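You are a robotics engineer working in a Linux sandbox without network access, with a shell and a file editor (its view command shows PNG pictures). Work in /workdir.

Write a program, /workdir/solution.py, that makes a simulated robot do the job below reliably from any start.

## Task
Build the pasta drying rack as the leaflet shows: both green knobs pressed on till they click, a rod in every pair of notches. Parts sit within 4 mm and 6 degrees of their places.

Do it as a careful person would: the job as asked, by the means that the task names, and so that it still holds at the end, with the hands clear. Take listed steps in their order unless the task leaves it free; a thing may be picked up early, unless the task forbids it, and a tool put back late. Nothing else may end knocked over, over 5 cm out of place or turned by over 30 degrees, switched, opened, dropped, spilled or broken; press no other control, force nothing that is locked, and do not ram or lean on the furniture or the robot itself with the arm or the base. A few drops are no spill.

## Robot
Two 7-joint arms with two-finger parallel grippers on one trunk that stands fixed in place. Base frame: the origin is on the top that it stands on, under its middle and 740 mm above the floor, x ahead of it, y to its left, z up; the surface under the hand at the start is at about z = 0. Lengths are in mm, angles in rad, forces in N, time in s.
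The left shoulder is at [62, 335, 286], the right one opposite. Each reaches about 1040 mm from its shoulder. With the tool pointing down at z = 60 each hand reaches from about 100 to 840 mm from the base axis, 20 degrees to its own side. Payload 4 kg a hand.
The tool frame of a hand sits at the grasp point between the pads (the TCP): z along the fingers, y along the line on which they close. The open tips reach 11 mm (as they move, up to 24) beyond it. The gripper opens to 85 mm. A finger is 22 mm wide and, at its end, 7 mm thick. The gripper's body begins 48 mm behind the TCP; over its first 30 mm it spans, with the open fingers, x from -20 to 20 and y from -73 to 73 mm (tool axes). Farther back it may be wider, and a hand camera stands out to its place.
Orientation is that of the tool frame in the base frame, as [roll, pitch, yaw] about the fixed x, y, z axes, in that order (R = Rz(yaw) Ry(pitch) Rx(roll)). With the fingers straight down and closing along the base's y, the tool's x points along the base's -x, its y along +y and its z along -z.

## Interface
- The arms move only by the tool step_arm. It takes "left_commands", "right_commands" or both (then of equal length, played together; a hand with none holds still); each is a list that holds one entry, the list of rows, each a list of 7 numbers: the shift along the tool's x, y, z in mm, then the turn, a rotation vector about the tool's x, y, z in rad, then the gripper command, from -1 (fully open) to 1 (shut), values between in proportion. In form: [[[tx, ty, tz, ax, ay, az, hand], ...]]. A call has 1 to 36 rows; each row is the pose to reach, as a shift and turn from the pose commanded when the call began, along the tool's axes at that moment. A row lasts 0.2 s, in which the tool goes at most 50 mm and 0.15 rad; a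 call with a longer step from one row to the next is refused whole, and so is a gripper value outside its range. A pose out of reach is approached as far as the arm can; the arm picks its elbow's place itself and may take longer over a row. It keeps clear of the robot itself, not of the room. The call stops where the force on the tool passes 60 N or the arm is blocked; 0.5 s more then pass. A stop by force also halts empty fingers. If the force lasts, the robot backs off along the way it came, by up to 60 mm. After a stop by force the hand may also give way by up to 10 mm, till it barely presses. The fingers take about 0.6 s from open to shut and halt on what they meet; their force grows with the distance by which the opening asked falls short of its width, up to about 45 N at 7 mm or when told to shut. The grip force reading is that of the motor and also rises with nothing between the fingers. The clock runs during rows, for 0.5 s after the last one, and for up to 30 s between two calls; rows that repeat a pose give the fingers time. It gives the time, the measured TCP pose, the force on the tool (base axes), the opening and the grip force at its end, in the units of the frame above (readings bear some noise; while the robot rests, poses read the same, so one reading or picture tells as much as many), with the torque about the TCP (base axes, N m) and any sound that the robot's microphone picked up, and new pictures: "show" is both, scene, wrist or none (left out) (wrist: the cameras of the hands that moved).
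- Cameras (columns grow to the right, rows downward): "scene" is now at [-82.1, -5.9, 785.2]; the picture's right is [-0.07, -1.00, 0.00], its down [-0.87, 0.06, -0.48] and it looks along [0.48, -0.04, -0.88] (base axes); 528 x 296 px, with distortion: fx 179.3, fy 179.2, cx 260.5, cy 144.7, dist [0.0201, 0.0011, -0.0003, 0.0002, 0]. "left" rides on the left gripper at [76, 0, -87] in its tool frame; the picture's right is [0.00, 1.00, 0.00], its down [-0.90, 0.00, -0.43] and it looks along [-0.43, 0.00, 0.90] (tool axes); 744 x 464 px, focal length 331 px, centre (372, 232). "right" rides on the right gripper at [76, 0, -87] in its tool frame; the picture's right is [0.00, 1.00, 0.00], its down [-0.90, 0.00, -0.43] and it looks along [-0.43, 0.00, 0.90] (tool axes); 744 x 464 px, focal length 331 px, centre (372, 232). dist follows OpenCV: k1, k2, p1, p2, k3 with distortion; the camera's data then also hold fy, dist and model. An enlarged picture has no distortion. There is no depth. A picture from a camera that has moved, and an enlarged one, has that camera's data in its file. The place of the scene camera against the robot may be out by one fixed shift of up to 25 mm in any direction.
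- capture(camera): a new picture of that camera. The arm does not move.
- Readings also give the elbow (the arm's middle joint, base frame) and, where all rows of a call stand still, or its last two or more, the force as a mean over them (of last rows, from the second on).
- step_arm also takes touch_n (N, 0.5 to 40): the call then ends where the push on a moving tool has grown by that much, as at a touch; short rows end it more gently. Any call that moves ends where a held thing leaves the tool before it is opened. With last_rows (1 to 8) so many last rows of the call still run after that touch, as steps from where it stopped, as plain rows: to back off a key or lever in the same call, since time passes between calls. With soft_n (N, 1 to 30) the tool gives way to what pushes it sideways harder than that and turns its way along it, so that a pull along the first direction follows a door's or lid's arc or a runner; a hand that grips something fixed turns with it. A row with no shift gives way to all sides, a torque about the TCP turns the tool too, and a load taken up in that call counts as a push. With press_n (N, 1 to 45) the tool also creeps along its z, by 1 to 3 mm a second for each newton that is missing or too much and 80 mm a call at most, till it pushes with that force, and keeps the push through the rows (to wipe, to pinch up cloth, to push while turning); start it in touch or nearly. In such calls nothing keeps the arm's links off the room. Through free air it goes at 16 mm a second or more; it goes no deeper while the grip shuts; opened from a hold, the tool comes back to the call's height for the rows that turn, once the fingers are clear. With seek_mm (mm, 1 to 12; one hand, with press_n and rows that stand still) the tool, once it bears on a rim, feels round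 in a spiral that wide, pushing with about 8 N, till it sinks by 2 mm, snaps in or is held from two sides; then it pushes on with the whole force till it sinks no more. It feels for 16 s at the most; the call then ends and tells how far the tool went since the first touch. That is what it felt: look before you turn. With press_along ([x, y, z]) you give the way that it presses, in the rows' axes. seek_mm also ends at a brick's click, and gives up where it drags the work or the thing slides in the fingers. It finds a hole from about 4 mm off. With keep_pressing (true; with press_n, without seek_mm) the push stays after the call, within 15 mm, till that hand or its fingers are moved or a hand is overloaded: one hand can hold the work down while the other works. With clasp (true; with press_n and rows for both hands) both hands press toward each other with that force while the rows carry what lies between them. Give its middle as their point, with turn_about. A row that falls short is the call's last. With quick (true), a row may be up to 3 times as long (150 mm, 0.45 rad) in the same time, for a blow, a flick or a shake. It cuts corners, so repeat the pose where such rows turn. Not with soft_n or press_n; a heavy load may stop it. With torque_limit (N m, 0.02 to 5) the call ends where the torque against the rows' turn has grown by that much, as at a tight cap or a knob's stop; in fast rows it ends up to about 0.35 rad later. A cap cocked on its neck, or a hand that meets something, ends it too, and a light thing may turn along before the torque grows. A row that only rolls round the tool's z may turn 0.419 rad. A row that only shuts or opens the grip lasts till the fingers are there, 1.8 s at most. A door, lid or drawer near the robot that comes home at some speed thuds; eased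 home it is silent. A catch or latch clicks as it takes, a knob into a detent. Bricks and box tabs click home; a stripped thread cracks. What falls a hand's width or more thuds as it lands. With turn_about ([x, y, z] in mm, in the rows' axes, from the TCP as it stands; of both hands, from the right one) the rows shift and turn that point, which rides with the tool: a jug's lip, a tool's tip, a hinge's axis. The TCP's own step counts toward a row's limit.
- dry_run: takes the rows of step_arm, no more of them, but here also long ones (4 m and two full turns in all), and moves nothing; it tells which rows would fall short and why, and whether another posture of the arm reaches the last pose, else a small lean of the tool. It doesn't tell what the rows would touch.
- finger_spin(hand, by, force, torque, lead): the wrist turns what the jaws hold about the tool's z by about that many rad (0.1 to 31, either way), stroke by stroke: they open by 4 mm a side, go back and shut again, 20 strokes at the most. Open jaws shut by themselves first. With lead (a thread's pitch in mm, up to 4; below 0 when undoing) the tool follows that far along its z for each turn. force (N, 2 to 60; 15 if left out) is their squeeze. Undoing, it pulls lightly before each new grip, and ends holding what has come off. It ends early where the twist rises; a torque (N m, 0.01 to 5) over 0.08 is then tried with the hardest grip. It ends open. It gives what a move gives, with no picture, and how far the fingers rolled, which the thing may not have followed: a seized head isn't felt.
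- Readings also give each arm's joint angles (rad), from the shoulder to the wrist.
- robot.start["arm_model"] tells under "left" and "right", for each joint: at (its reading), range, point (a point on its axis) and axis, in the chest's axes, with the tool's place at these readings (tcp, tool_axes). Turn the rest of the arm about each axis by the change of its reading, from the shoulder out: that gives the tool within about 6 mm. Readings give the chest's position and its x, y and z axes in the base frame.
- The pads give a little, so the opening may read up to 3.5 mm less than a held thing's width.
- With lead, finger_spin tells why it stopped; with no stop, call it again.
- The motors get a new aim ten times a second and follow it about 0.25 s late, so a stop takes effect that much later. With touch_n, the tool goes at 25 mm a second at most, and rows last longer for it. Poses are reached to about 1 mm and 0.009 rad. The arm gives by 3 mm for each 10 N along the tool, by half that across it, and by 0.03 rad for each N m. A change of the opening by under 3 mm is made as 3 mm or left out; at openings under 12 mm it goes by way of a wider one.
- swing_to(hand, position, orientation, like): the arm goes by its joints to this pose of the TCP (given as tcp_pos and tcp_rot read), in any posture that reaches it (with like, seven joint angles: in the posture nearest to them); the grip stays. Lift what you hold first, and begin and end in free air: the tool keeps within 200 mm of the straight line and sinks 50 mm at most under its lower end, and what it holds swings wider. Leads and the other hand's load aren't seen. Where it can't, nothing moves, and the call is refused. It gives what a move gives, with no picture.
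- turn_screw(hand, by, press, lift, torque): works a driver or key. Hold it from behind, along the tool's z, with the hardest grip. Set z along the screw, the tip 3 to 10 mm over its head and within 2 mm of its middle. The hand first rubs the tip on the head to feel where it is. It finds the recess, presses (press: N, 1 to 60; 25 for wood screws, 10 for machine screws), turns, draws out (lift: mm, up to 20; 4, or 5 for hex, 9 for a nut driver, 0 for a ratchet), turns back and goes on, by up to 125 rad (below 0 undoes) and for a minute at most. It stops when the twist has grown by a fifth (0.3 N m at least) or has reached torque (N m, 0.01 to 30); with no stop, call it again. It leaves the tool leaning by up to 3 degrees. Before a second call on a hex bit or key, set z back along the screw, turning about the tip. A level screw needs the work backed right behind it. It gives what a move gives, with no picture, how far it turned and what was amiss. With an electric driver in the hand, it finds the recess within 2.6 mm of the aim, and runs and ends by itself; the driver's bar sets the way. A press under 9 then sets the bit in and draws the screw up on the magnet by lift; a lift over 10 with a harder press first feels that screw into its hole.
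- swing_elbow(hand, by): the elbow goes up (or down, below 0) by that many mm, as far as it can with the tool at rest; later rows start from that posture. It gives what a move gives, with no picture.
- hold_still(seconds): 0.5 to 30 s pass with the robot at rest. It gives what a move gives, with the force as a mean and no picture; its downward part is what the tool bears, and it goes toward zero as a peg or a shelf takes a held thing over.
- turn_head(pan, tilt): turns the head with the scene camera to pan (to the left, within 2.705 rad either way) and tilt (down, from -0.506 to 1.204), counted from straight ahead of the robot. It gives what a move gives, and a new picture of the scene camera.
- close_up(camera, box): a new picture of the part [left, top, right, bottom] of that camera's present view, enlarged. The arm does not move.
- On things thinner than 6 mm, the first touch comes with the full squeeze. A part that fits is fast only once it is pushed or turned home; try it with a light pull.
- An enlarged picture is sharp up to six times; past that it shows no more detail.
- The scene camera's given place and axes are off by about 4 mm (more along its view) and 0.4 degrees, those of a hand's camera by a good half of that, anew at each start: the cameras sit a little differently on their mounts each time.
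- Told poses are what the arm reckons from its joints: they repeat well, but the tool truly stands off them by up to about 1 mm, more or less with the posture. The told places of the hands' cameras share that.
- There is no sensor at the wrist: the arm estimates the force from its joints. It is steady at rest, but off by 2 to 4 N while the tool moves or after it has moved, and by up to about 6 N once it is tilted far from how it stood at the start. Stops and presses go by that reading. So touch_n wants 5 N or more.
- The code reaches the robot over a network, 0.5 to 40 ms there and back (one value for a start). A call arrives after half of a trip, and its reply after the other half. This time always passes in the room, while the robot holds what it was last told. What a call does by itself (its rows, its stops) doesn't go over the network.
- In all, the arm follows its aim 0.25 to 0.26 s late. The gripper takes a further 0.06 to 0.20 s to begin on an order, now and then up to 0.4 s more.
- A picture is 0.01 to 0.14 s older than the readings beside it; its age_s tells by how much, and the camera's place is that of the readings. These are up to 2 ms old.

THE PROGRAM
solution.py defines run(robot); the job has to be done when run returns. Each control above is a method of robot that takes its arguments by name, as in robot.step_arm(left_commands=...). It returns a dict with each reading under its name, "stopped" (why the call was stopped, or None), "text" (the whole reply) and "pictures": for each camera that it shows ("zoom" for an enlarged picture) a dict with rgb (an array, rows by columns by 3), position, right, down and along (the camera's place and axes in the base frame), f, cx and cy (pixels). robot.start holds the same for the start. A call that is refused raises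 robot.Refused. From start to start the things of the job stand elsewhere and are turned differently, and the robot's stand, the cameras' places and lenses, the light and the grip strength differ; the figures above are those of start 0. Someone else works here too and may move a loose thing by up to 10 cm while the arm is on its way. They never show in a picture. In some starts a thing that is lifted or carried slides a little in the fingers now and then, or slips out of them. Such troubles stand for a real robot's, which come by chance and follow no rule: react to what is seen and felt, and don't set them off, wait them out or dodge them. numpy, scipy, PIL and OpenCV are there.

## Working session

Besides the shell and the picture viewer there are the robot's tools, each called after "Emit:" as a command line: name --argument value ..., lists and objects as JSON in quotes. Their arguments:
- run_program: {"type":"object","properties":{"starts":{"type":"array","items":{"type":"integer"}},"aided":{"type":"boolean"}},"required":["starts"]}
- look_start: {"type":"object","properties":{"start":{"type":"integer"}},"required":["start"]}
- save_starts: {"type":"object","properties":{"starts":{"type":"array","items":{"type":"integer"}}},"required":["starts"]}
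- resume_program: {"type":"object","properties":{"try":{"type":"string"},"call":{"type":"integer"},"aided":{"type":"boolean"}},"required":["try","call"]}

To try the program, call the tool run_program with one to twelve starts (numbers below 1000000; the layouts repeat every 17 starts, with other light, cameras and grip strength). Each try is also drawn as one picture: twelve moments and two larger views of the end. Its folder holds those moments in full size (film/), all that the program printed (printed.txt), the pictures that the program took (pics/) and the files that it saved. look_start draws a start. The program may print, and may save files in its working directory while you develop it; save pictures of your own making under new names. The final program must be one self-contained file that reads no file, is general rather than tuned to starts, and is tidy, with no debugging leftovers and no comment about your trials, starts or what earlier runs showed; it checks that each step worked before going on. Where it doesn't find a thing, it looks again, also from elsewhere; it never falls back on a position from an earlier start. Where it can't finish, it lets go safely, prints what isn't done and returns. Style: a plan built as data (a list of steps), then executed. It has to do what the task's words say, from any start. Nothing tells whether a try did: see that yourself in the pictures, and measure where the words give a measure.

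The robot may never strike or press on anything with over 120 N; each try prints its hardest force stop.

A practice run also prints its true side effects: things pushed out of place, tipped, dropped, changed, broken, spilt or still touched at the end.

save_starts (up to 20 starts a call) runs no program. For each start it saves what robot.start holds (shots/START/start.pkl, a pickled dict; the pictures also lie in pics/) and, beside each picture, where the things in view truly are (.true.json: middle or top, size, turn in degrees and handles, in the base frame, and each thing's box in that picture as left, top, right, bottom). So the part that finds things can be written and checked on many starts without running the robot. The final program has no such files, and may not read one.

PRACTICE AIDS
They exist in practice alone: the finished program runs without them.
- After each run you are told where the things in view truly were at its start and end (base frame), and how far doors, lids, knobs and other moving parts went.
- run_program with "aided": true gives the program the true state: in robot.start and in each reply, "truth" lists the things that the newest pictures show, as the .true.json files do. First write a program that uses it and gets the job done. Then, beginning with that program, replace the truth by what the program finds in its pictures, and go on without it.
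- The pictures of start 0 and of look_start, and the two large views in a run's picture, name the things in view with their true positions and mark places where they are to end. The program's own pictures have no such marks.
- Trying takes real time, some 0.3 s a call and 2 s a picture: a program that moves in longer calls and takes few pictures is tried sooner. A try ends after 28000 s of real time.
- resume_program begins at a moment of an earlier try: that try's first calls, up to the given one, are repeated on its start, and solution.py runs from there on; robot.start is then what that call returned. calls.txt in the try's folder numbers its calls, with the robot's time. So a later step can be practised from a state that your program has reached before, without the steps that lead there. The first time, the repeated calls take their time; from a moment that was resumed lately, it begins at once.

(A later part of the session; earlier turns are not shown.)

Emit:
run_program --starts '[29,30,31,32,33,34,35,36,42,43,44,45]'

```text
start 29: the program ran to its end; ended at 1048 s after 728 calls; force stops 0; side effects: none; picture: runs/020_start29/film.png
truly, at the start (base frame, mm): marble rack base middle [323.0, -30.0, 26.0], turned -168.0 degrees; rack post middle [456.0, 455.0, 133.0], turned -87.0 degrees; notched arm middle [222.0, 319.0, 21.0], turned -164.0 degrees; rack post middle [460.0, 380.0, 133.0], turned -87.0 degrees; notched arm middle [307.0, 351.0, 21.0], turned 3.0 degrees; tie bar middle [364.0, 354.0, 14.0], turned -87.0 degrees; drying rod middle [199.0, -338.0, 26.0], turned -170.0 degrees; drying rod middle [238.0, -331.0, 26.0], turned -170.0 degrees; drying rod middle [278.0, -324.0, 26.0], turned -170.0 degrees; drying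 rod middle [317.0, -317.0, 26.0], turned -170.0 degrees; drying rod middle [356.0, -310.0, 26.0], turned -170.0 degrees; drying rod middle [396.0, -302.0, 26.0], turned -170.0 degrees; green knob middle [362.0, 132.0, 13.0], turned 18.0 degrees; green knob middle [419.0, 357.0, 21.0], turned 169.0 degrees; drying rack leaflet middle [630.0, 20.0, 133.0], turned -90.0 degrees; rod board middle [321.0, -316.0, 13.0], turned -80.0 degrees
truly, at the end (base frame, mm): marble rack base middle [323.0, -30.0, 26.0], turned -168.0 degrees; rack post middle [425.0, -8.0, 147.0], turned -168.0 degrees; notched arm middle [425.0, -8.0, 235.0], turned -168.0 degrees; rack post middle [220.0, -52.0, 147.0], turned -168.0 degrees; notched arm middle [220.0, -52.0, 235.0], turned 12.0 degrees; tie bar middle [322.0, -30.0, 254.0], turned -168.0 degrees; drying rod middle [299.0, 77.0, 244.0], turned -78.0 degrees; drying rod middle [345.0, -138.0, 244.0], turned -78.0 degrees; drying rod middle [307.0, 43.0, 244.0], turned -78.0 degrees; drying rod middle [338.0, -103.0, 244.0], turned 102.0 degrees; drying rod middle [314.0, 9.0, 244.0], turned 102.0 degrees; drying rod middle [330.0, -70.0, 244.0], turned -78.0 degrees; green knob middle [220.0, -52.0, 274.0], turned 156.0 degrees; green knob middle [425.0, -8.0, 274.0], turned 144.0 degrees
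Setback: the part has slipped out.
The rack is built.

start 30: the program ran to its end; ended at 915 s after 649 calls; force stops 0; side effects: none; picture: runs/020_start30/film.png
truly, at the start (base frame, mm): marble rack base middle [351.0, -40.0, 26.0], turned -90.0 degrees; rack post middle [455.0, 375.0, 133.0], turned -90.0 degrees; notched arm middle [120.0, 116.0, 13.0], turned 175.0 degrees; rack post middle [455.0, 300.0, 133.0], turned -90.0 degrees; notched arm middle [304.0, 249.0, 21.0], turned 178.0 degrees; tie bar middle [383.0, 277.0, 14.0], turned -78.0 degrees; drying rod middle [182.0, -379.0, 26.0], turned 177.0 degrees; drying rod middle [222.0, -382.0, 26.0], turned 177.0 degrees; drying rod middle [262.0, -384.0, 26.0], turned 177.0 degrees; drying rod middle [302.0, -386.0, 26.0], turned 177.0 degrees; drying rod middle [342.0, -388.0, 26.0], turned 177.0 degrees; drying rod middle [382.0, -390.0, 26.0], turned 177.0 degrees; green knob middle [499.0, 362.0, 21.0], turned -117.0 degrees; drying rack leaflet middle [623.0, -5.0, 133.0], turned -92.0 degrees; post board middle [350.0, 280.0, 13.0], turned -90.0 degrees; fresh pasta sheet middle [605.0, -390.0, 28.0], its own corners [[539.0, -294.0, 26.0], [539.0, -485.0, 27.0], [669.0, -481.0, 27.0], [669.0, -297.0, 27.0]], 100% lying open
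truly, at the end (base frame, mm): marble rack base middle [351.0, -40.0, 26.0], turned -90.0 degrees; rack post middle [351.0, 65.0, 147.0], turned 180.0 degrees; notched arm middle [351.0, 65.0, 235.0], turned 90.0 degrees; rack post middle [351.0, -145.0, 147.0], turned -90.0 degrees; notched arm middle [351.0, -145.0, 235.0], turned 90.0 degrees; tie bar middle [351.0, -40.0, 254.0], turned -90.0 degrees; drying rod middle [241.0, -40.0, 244.0], turned 180.0 degrees; drying rod middle [276.0, -40.0, 244.0], turned 180.0 degrees; drying rod middle [461.0, -40.0, 244.0], turned 0.0 degrees; drying rod middle [426.0, -40.0, 244.0], turned 0.0 degrees; drying rod middle [311.0, -39.0, 244.0], turned 180.0 degrees; drying rod middle [391.0, -40.0, 244.0], turned 180.0 degrees; green knob middle [351.0, 65.0, 274.0], turned 113.0 degrees; green knob middle [351.0, -145.0, 274.0], turned -40.0 degrees
Setback: the arm wasn't caught.
The rack is built.

start 31: the program ran to its end; ended at 742 s after 562 calls; force stops 0; side effects: none; picture: runs/020_start31/film.png
truly, at the start (base frame, mm): marble rack base middle [316.0, -139.0, 26.0], turned 4.0 degrees; rack post middle [468.0, 334.0, 133.0], turned -93.0 degrees; notched arm middle [152.0, 137.0, 13.0], turned 10.0 degrees; rack post middle [464.0, 259.0, 133.0], turned -93.0 degrees; notched arm middle [309.0, 246.0, 21.0], turned -3.0 degrees; tie bar middle [366.0, 244.0, 14.0], turned -93.0 degrees; drying rod middle [211.0, -370.0, 26.0], turned 178.0 degrees; drying rod middle [251.0, -371.0, 26.0], turned 178.0 degrees; drying rod middle [291.0, -372.0, 26.0], turned 178.0 degrees; drying rod middle [331.0, -374.0, 26.0], turned 178.0 degrees; drying rod middle [371.0, -375.0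, 26.0], turned 178.0 degrees; drying rod middle [411.0, -376.0, 26.0], turned 178.0 degrees; green knob middle [500.0, 121.0, 21.0], turned 30.0 degrees; green knob middle [240.0, 302.0, 21.0], turned 76.0 degrees; drying rack leaflet middle [630.0, -80.0, 133.0], turned -90.0 degrees; post board middle [359.0, 244.0, 13.0], turned -93.0 degrees
truly, at the end (base frame, mm): marble rack base middle [316.0, -139.0, 26.0], turned 4.0 degrees; rack post middle [421.0, -132.0, 147.0], turned -86.0 degrees; notched arm middle [421.0, -131.0, 235.0], turned 4.0 degrees; rack post middle [211.0, -145.0, 147.0], turned -176.0 degrees; notched arm middle [211.0, -145.0, 235.0], turned 4.0 degrees; tie bar middle [316.0, -138.0, 254.0], turned 4.0 degrees; drying rod middle [308.0, -28.0, 244.0], turned -86.0 degrees; drying rod middle [323.0, -248.0, 244.0], turned -86.0 degrees; drying rod middle [311.0, -63.0, 244.0], turned -86.0 degrees; drying rod middle [320.0, -213.0, 244.0], turned -86.0 degrees; drying rod middle [313.0, -99.0, 244.0], turned -86.0 degrees; drying rod middle [318.0, -178.0, 244.0], turned -86.0 degrees; green knob middle [211.0, -145.0, 274.0], turned 2.0 degrees; green knob middle [421.0, -132.0, 274.0], turned -7.0 degrees
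The rack is built.

start 32: the program ran to its end; ended at 835 s after 623 calls; force stops 0; side effects: none; picture: runs/020_start32/film.png
truly, at the start (base frame, mm): marble rack base middle [322.0, 5.0, 26.0], turned 31.0 degrees; rack post middle [443.0, 424.0, 133.0], turned -88.0 degrees; notched arm middle [223.0, 373.0, 21.0], turned 180.0 degrees; rack post middle [445.0, 349.0, 133.0], turned -88.0 degrees; notched arm middle [310.0, 374.0, 21.0], turned 17.0 degrees; tie bar middle [383.0, 312.0, 14.0], turned -88.0 degrees; drying rod middle [192.0, -374.0, 26.0], turned -167.0 degrees; drying rod middle [231.0, -365.0, 26.0], turned -167.0 degrees; drying rod middle [270.0, -355.0, 26.0], turned -167.0 degrees; drying rod middle [309.0, -346.0, 26.0], turned -167.0 degrees; drying rod middle [348.0, -337.0, 26.0], turned -167.0 degrees; drying rod middle [387.0, -327.0, 26.0], turned -167.0 degrees; green knob middle [319.0, 214.0, 21.0], turned -1.0 degrees; green knob middle [515.0, 502.0, 13.0], turned 39.0 degrees; drying rack leaflet middle [623.0, 20.0, 133.0], turned -89.0 degrees; fresh pasta sheet middle [605.0, -340.0, 28.0], its own corners [[539.0, -244.0, 26.0], [539.0, -435.0, 27.0], [669.0, -431.0, 27.0], [669.0, -247.0, 27.0]], 100% lying open
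truly, at the end (base frame, mm): marble rack base middle [322.0, 5.0, 26.0], turned 31.0 degrees; rack post middle [412.0, 60.0, 147.0], turned -149.0 degrees; notched arm middle [233.0, -49.0, 235.0], turned -149.0 degrees; rack post middle [232.0, -49.0, 147.0], turned -149.0 degrees; notched arm middle [412.0, 60.0, 235.0], turned 31.0 degrees; tie bar middle [322.0, 6.0, 254.0], turned -149.0 degrees; drying rod middle [266.0, 99.0, 244.0], turned 121.0 degrees; drying rod middle [380.0, -89.0, 244.0], turned 121.0 degrees; drying rod middle [284.0, 70.0, 244.0], turned 121.0 degrees; drying rod middle [361.0, -59.0, 244.0], turned -59.0 degrees; drying rod middle [343.0, -28.0, 244.0], turned -59.0 degrees; drying rod middle [302.0, 40.0, 244.0], turned -59.0 degrees; green knob middle [232.0, -49.0, 274.0], turned 43.0 degrees; green knob middle [412.0, 60.0, 274.0], turned 136.0 degrees
The rack is built.

start 33: the program ran to its end; ended at 891 s after 629 calls; force stops 0; side effects: none; picture: runs/020_start33/film.png
truly, at the start (base frame, mm): marble rack base middle [294.0, 246.0, 26.0], turned -175.0 degrees; rack post middle [446.0, 601.0, 133.0], turned -85.0 degrees; notched arm middle [194.0, 503.0, 21.0], turned 36.0 degrees; rack post middle [453.0, 526.0, 133.0], turned -85.0 degrees; notched arm middle [301.0, 492.0, 21.0], turned 5.0 degrees; tie bar middle [358.0, 497.0, 14.0], turned -85.0 degrees; drying rod middle [195.0, -48.0, 26.0], turned 180.0 degrees; drying rod middle [235.0, -48.0, 26.0], turned 180.0 degrees; drying rod middle [275.0, -48.0, 26.0], turned 180.0 degrees; drying rod middle [315.0, -49.0, 26.0], turned 180.0 degrees; drying rod middle [355.0, -49.0, 26.0], turned 180.0 degrees; drying rod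 middle [395.0, -49.0, 26.0], turned 180.0 degrees; green knob middle [473.0, 301.0, 13.0], turned 125.0 degrees; green knob middle [419.0, 367.0, 21.0], turned 97.0 degrees; drying rack leaflet middle [630.0, 220.0, 133.0], turned -90.0 degrees; post board middle [351.0, 496.0, 13.0], turned -85.0 degrees
truly, at the end (base frame, mm): marble rack base middle [294.0, 246.0, 26.0], turned -175.0 degrees; rack post middle [399.0, 255.0, 147.0], turned -175.0 degrees; notched arm middle [399.0, 255.0, 235.0], turned -175.0 degrees; rack post middle [189.0, 236.0, 147.0], turned -85.0 degrees; notched arm middle [189.0, 236.0, 235.0], turned 5.0 degrees; tie bar middle [294.0, 246.0, 254.0], turned 5.0 degrees; drying rod middle [298.0, 206.0, 244.0], turned -85.0 degrees; drying rod middle [284.0, 355.0, 244.0], turned -85.0 degrees; drying rod middle [304.0, 136.0, 244.0], turned -85.0 degrees; drying rod middle [301.0, 171.0, 244.0], turned 95.0 degrees; drying rod middle [288.0, 320.0, 244.0], turned -85.0 degrees; drying rod middle [291.0, 285.0, 244.0], turned -85.0 degrees; green knob middle [190.0, 236.0, 274.0], turned 100.0 degrees; green knob middle [399.0, 255.0, 274.0], turned 86.0 degrees
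Setback: the arm isn't where it was.
The rack is built.

start 34: the program ran to its end; ended at 1008 s after 617 calls; force stops 0; side effects: dr rod5 is still touched; picture: runs/020_start34/film.png
truly, at the start (base frame, mm): marble rack base middle [307.0, -72.0, 26.0], turned -85.0 degrees; rack post middle [436.0, 384.0, 133.0], turned -85.0 degrees; notched arm middle [204.0, 275.0, 21.0], turned -154.0 degrees; rack post middle [443.0, 310.0, 133.0], turned -85.0 degrees; notched arm middle [290.0, 276.0, 21.0], turned 5.0 degrees; tie bar middle [347.0, 281.0, 14.0], turned -85.0 degrees; drying rod middle [235.0, -394.0, 26.0], turned 180.0 degrees; drying rod middle [275.0, -394.0, 26.0], turned 180.0 degrees; drying rod middle [315.0, -394.0, 26.0], turned 180.0 degrees; drying rod middle [355.0, -394.0, 26.0], turned 180.0 degrees; drying rod middle [395.0, -394.0, 26.0], turned 180.0 degrees; drying rod middle [435.0, -394.0, 26.0], turned 180.0 degrees; green knob middle [467.0, 38.0, 13.0], turned 34.0 degrees; green knob middle [498.0, 186.0, 21.0], turned 74.0 degrees; drying rack leaflet middle [631.0, -83.0, 133.0], turned -90.0 degrees; rod board middle [359.0, -394.0, 13.0], turned -90.0 degrees
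truly, at the end (base frame, mm): marble rack base middle [307.0, -72.0, 26.0], turned -85.0 degrees; rack post middle [298.0, 32.0, 147.0], turned -175.0 degrees; notched arm middle [298.0, 32.0, 235.0], turned 95.0 degrees; rack post middle [315.0, -177.0, 147.0], turned -176.0 degrees; notched arm middle [315.0, -177.0, 235.0], turned -85.0 degrees; tie bar middle [307.0, -72.0, 254.0], turned -85.0 degrees; drying rod middle [246.0, -397.0, 26.0], turned -178.0 degrees; drying rod middle [286.0, -396.0, 26.0], turned -178.0 degrees; drying rod middle [326.0, -395.0, 26.0], turned -178.0 degrees; drying rod middle [366.0, -393.0, 26.0], turned -178.0 degrees; drying rod middle [406.0, -392.0, 26.0], turned -178.0 degrees; drying rod middle [300.0, -513.0, 364.0], turned -72.0 degrees; green knob middle [298.0, 32.0, 274.0], turned 86.0 degrees; green knob middle [315.0, -177.0, 274.0], turned 74.0 degrees; rod board middle [371.0, -393.0, 13.0], turned -88.0 degrees
Setback: the part has slipped out.
Setback: the seat can't be reached with this grip.
Setback: there is no place to set the part down.
Setback: there is no place to set the part down.
Setback: there is no place to set the part down.
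Setback: there is no place to set the part down.
Setback: there is no place to set the part down.
cut off

start 35: the program ran to its end; ended at 878 s after 625 calls; force stops 0; side effects: none; picture: runs/020_start35/film.png
truly, at the start (base frame, mm): marble rack base middle [345.0, -184.0, 26.0], turned -141.0 degrees; rack post middle [467.0, 225.0, 133.0], turned -89.0 degrees; notched arm middle [248.0, 128.0, 21.0], turned 1.0 degrees; rack post middle [467.0, 150.0, 133.0], turned -89.0 degrees; notched arm middle [313.0, 128.0, 21.0], turned 1.0 degrees; tie bar middle [370.0, 129.0, 14.0], turned -89.0 degrees; drying rod middle [183.0, -491.0, 26.0], turned 163.0 degrees; drying rod middle [221.0, -503.0, 26.0], turned 163.0 degrees; drying rod middle [260.0, -514.0, 26.0], turned 163.0 degrees; drying rod middle [298.0, -526.0, 26.0], turned 163.0 degrees; drying rod middle [336.0, -538.0, 26.0], turned 163.0 degrees; drying rod middle [374.0, -550.0, 26.0], turned 163.0 degrees; green knob middle [122.0, 36.0, 13.0], turned 58.0 degrees; green knob middle [410.0, 13.0, 21.0], turned 5.0 degrees; rod board middle [302.0, -528.0, 13.0], turned -107.0 degrees; drying rack leaflet middle [630.0, -180.0, 133.0], turned -90.0 degrees
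truly, at the end (base frame, mm): marble rack base middle [345.0, -184.0, 26.0], turned -141.0 degrees; rack post middle [427.0, -117.0, 147.0], turned -141.0 degrees; notched arm middle [427.0, -117.0, 235.0], turned -141.0 degrees; rack post middle [264.0, -251.0, 147.0], turned -140.0 degrees; notched arm middle [264.0, -251.0, 235.0], turned -141.0 degrees; tie bar middle [345.0, -184.0, 254.0], turned 39.0 degrees; drying rod middle [276.0, -99.0, 244.0], turned 129.0 degrees; drying rod middle [415.0, -270.0, 244.0], turned 129.0 degrees; drying rod middle [298.0, -126.0, 244.0], turned -51.0 degrees; drying rod middle [393.0, -242.0, 244.0], turned -51.0 degrees; drying rod middle [320.0, -152.0, 244.0], turned 129.0 degrees; drying rod middle [371.0, -215.0, 244.0], turned 129.0 degrees; green knob middle [264.0, -251.0, 274.0], turned 50.0 degrees; green knob middle [427.0, -117.0, 274.0], turned -122.0 degrees
Setback: a move fell short.
The rack is built.

start 36: the program ran to its end; ended at 776 s after 573 calls; force stops 0; side effects: none; picture: runs/020_start36/film.png
truly, at the start (base frame, mm): marble rack base middle [323.0, 21.0, 26.0], turned -83.0 degrees; rack post middle [448.0, 432.0, 133.0], turned -90.0 degrees; notched arm middle [228.0, 338.0, 21.0], turned 0.0 degrees; rack post middle [448.0, 357.0, 133.0], turned -90.0 degrees; notched arm middle [293.0, 338.0, 21.0], turned 0.0 degrees; tie bar middle [389.0, 374.0, 14.0], turned -98.0 degrees; drying rod middle [169.0, -297.0, 26.0], turned 175.0 degrees; drying rod middle [208.0, -301.0, 26.0], turned 175.0 degrees; drying rod middle [248.0, -305.0, 26.0], turned 175.0 degrees; drying rod middle [288.0, -308.0, 26.0], turned 175.0 degrees; drying rod middle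 [328.0, -312.0, 26.0], turned 175.0 degrees; drying rod middle [368.0, -315.0, 26.0], turned 175.0 degrees; green knob middle [442.0, -86.0, 13.0], turned -157.0 degrees; green knob middle [489.0, 284.0, 21.0], turned 164.0 degrees; fresh pasta sheet middle [605.0, -340.0, 28.0], its own corners [[539.0, -244.0, 26.0], [539.0, -435.0, 27.0], [669.0, -431.0, 27.0], [669.0, -247.0, 27.0]], 100% lying open; drying rack leaflet middle [630.0, 20.0, 133.0], turned -90.0 degrees
truly, at the end (base frame, mm): marble rack base middle [323.0, 21.0, 26.0], turned -83.0 degrees; rack post middle [311.0, 125.0, 147.0], turned -173.0 degrees; notched arm middle [336.0, -83.0, 235.0], turned -83.0 degrees; rack post middle [337.0, -84.0, 147.0], turned -83.0 degrees; notched arm middle [311.0, 125.0, 235.0], turned -83.0 degrees; tie bar middle [324.0, 21.0, 254.0], turned -83.0 degrees; drying rod middle [215.0, 8.0, 244.0], turned 7.0 degrees; drying rod middle [433.0, 35.0, 244.0], turned -173.0 degrees; drying rod middle [249.0, 12.0, 244.0], turned 7.0 degrees; drying rod middle [398.0, 31.0, 244.0], turned -173.0 degrees; drying rod middle [284.0, 16.0, 244.0], turned 7.0 degrees; drying rod middle [363.0, 26.0, 244.0], turned -173.0 degrees; green knob middle [311.0, 125.0, 274.0], turned -125.0 degrees; green knob middle [337.0, -83.0, 274.0], turned 135.0 degrees
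The rack is built.

start 42: the program ran to its end; ended at 996 s after 702 calls; force stops 0; side effects: none; picture: runs/020_start42/film.png
truly, at the start (base frame, mm): marble rack base middle [351.0, -9.0, 26.0], turned 12.0 degrees; rack post middle [444.0, 459.0, 133.0], turned -85.0 degrees; notched arm middle [405.0, 483.0, 21.0], turned 0.0 degrees; rack post middle [450.0, 384.0, 133.0], turned -85.0 degrees; notched arm middle [297.0, 352.0, 21.0], turned 5.0 degrees; tie bar middle [354.0, 357.0, 14.0], turned -85.0 degrees; drying rod middle [180.0, -286.0, 26.0], turned -176.0 degrees; drying rod middle [219.0, -283.0, 26.0], turned -176.0 degrees; drying rod middle [259.0, -280.0, 26.0], turned -176.0 degrees; drying rod middle [299.0, -278.0, 26.0], turned -176.0 degrees; drying rod middle [339.0, -275.0, 26.0], turned -176.0 degrees; drying rod middle [379.0, -272.0, 26.0], turned -176.0 degrees; green knob middle [297.0, 141.0, 13.0], turned 90.0 degrees; green knob middle [349.0, 149.0, 13.0], turned 68.0 degrees; drying rack leaflet middle [630.0, 20.0, 133.0], turned -90.0 degrees; rod board middle [303.0, -277.0, 13.0], turned -86.0 degrees
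truly, at the end (base frame, mm): marble rack base middle [351.0, -9.0, 26.0], turned 12.0 degrees; rack post middle [453.0, 13.0, 147.0], turned -78.0 degrees; notched arm middle [248.0, -30.0, 235.0], turned 12.0 degrees; rack post middle [248.0, -31.0, 147.0], turned -168.0 degrees; notched arm middle [453.0, 13.0, 235.0], turned 12.0 degrees; tie bar middle [351.0, -8.0, 254.0], turned -168.0 degrees; drying rod middle [328.0, 99.0, 244.0], turned -78.0 degrees; drying rod middle [373.0, -116.0, 244.0], turned -78.0 degrees; drying rod middle [335.0, 65.0, 244.0], turned 102.0 degrees; drying rod middle [365.0, -82.0, 244.0], turned -78.0 degrees; drying rod middle [358.0, -48.0, 244.0], turned -78.0 degrees; drying rod middle [341.0, 30.0, 244.0], turned 102.0 degrees; green knob middle [453.0, 13.0, 274.0], turned -2.0 degrees; green knob middle [248.0, -31.0, 274.0], turned 47.0 degrees
Setback: the arm wasn't caught.
The rack is built.

start 43: the program ran to its end; ended at 1053 s after 708 calls; force stops 0; side effects: none; picture: runs/020_start43/film.png
truly, at the start (base frame, mm): marble rack base middle [290.0, 1.0, 26.0], turned -175.0 degrees; rack post middle [455.0, 425.0, 133.0], turned -90.0 degrees; notched arm middle [193.0, 216.0, 20.0], turned 22.0 degrees; rack post middle [455.0, 350.0, 133.0], turned -90.0 degrees; notched arm middle [300.0, 330.0, 21.0], turned 0.0 degrees; tie bar middle [367.0, 371.0, 14.0], turned -98.0 degrees; drying rod middle [177.0, -266.0, 26.0], turned -176.0 degrees; drying rod middle [217.0, -263.0, 26.0], turned -176.0 degrees; drying rod middle [257.0, -260.0, 26.0], turned -176.0 degrees; drying rod middle [297.0, -257.0, 26.0], turned -176.0 degrees; drying rod middle [337.0, -254.0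, 26.0], turned -176.0 degrees; drying rod middle [377.0, -251.0, 26.0], turned -176.0 degrees; green knob middle [424.0, 232.0, 21.0], turned -174.0 degrees; green knob middle [530.0, 346.0, 13.0], turned -54.0 degrees; drying rack leaflet middle [622.0, 14.0, 133.0], turned -92.0 degrees; rod board middle [301.0, -257.0, 13.0], turned -86.0 degrees
truly, at the end (base frame, mm): marble rack base middle [290.0, 1.0, 26.0], turned -175.0 degrees; rack post middle [394.0, 10.0, 147.0], turned -84.0 degrees; notched arm middle [185.0, -9.0, 235.0], turned 5.0 degrees; rack post middle [185.0, -9.0, 147.0], turned -175.0 degrees; notched arm middle [394.0, 10.0, 235.0], turned 6.0 degrees; tie bar middle [290.0, 1.0, 254.0], turned 5.0 degrees; drying rod middle [280.0, 110.0, 244.0], turned 95.0 degrees; drying rod middle [294.0, -39.0, 244.0], turned 95.0 degrees; drying rod middle [286.0, 41.0, 244.0], turned 95.0 degrees; drying rod middle [282.0, 76.0, 244.0], turned 95.0 degrees; drying rod middle [301.0, -108.0, 244.0], turned -85.0 degrees; drying rod middle [298.0, -74.0, 244.0], turned -85.0 degrees; green knob middle [185.0, -9.0, 274.0], turned -121.0 degrees; green knob middle [394.0, 10.0, 274.0], turned -146.0 degrees
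Setback: the arm wasn't caught.
Setback: the part has slipped out.
The rack is built.

start 44: the program ran to its end; ended at 898 s after 655 calls; force stops 0; side effects: none; picture: runs/020_start44/film.png
truly, at the start (base frame, mm): marble rack base middle [269.0, -74.0, 26.0], turned 179.0 degrees; rack post middle [406.0, 326.0, 133.0], turned -92.0 degrees; notched arm middle [159.0, 324.0, 21.0], turned 170.0 degrees; rack post middle [403.0, 251.0, 133.0], turned -92.0 degrees; notched arm middle [247.0, 237.0, 21.0], turned -2.0 degrees; tie bar middle [304.0, 235.0, 14.0], turned -92.0 degrees; drying rod middle [176.0, -369.0, 26.0], turned 174.0 degrees; drying rod middle [216.0, -374.0, 26.0], turned 174.0 degrees; drying rod middle [256.0, -378.0, 26.0], turned 174.0 degrees; drying rod middle [295.0, -383.0, 26.0], turned 174.0 degrees; drying rod middle [335.0, -387.0, 26.0], turned 174.0 degrees; drying rod middle [375.0, -392.0, 26.0], turned 174.0 degrees; green knob middle [455.0, 92.0, 12.0], turned -127.0 degrees; green knob middle [331.0, 35.0, 13.0], turned -92.0 degrees; fresh pasta sheet middle [555.0, -440.0, 28.0], its own corners [[489.0, -345.0, 26.0], [489.0, -535.0, 27.0], [619.0, -532.0, 27.0], [619.0, -348.0, 27.0]], 100% lying open; drying rack leaflet middle [580.0, -80.0, 133.0], turned -90.0 degrees
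truly, at the end (base frame, mm): marble rack base middle [269.0, -74.0, 26.0], turned 179.0 degrees; rack post middle [164.0, -72.0, 147.0], turned 179.0 degrees; notched arm middle [165.0, -72.0, 235.0], turned 179.0 degrees; rack post middle [374.0, -76.0, 147.0], turned -91.0 degrees; notched arm middle [374.0, -76.0, 235.0], turned -1.0 degrees; tie bar middle [269.0, -74.0, 254.0], turned -1.0 degrees; drying rod middle [268.0, -183.0, 244.0], turned 89.0 degrees; drying rod middle [272.0, 36.0, 244.0], turned -91.0 degrees; drying rod middle [268.0, -149.0, 244.0], turned 89.0 degrees; drying rod middle [271.0, 1.0, 244.0], turned -91.0 degrees; drying rod middle [269.0, -114.0, 244.0], turned -91.0 degrees; drying rod middle [271.0, -34.0, 244.0], turned -91.0 degrees; green knob middle [164.0, -72.0, 274.0], turned 170.0 degrees; green knob middle [374.0, -76.0, 274.0], turned -34.0 degrees
The rack is built.

start 45: the program ran to its end; ended at 917 s after 634 calls; force stops 0; side effects: none; picture: runs/020_start45/film.png
truly, at the start (base frame, mm): marble rack base middle [305.0, -83.0, 26.0], turned -79.0 degrees; rack post middle [451.0, 329.0, 133.0], turned -92.0 degrees; notched arm middle [180.0, 353.0, 13.0], turned -8.0 degrees; rack post middle [448.0, 254.0, 133.0], turned -92.0 degrees; notched arm middle [292.0, 239.0, 21.0], turned -2.0 degrees; tie bar middle [349.0, 237.0, 14.0], turned -92.0 degrees; drying rod middle [198.0, -405.0, 26.0], turned 180.0 degrees; drying rod middle [238.0, -405.0, 26.0], turned 180.0 degrees; drying rod middle [278.0, -405.0, 26.0], turned 180.0 degrees; drying rod middle [318.0, -405.0, 26.0], turned 180.0 degrees; drying rod middle [358.0, -406.0, 26.0], turned 180.0 degrees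; drying rod middle [398.0, -406.0, 26.0], turned 180.0 degrees; green knob middle [385.0, 134.0, 21.0], turned -81.0 degrees; green knob middle [474.0, -2.0, 13.0], turned -78.0 degrees; drying rack leaflet middle [631.0, -69.0, 133.0], turned -90.0 degrees; rod board middle [322.0, -405.0, 13.0], turned -90.0 degrees
truly, at the end (base frame, mm): marble rack base middle [305.0, -83.0, 26.0], turned -79.0 degrees; rack post middle [284.0, 20.0, 147.0], turned -169.0 degrees; notched arm middle [284.0, 20.0, 235.0], turned 102.0 degrees; rack post middle [326.0, -186.0, 147.0], turned -169.0 degrees; notched arm middle [325.0, -186.0, 235.0], turned -79.0 degrees; tie bar middle [305.0, -82.0, 254.0], turned -79.0 degrees; drying rod middle [198.0, -105.0, 244.0], turned 11.0 degrees; drying rod middle [412.0, -60.0, 244.0], turned 11.0 degrees; drying rod middle [231.0, -97.0, 244.0], turned 11.0 degrees; drying rod middle [378.0, -68.0, 244.0], turned 11.0 degrees; drying rod middle [266.0, -90.0, 244.0], turned -169.0 degrees; drying rod middle [344.0, -75.0, 244.0], turned -169.0 degrees; green knob middle [326.0, -186.0, 274.0], turned -87.0 degrees; green knob middle [284.0, 20.0, 274.0], turned -54.0 degrees
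Setback: the arm wasn't caught.
The rack is built.
```

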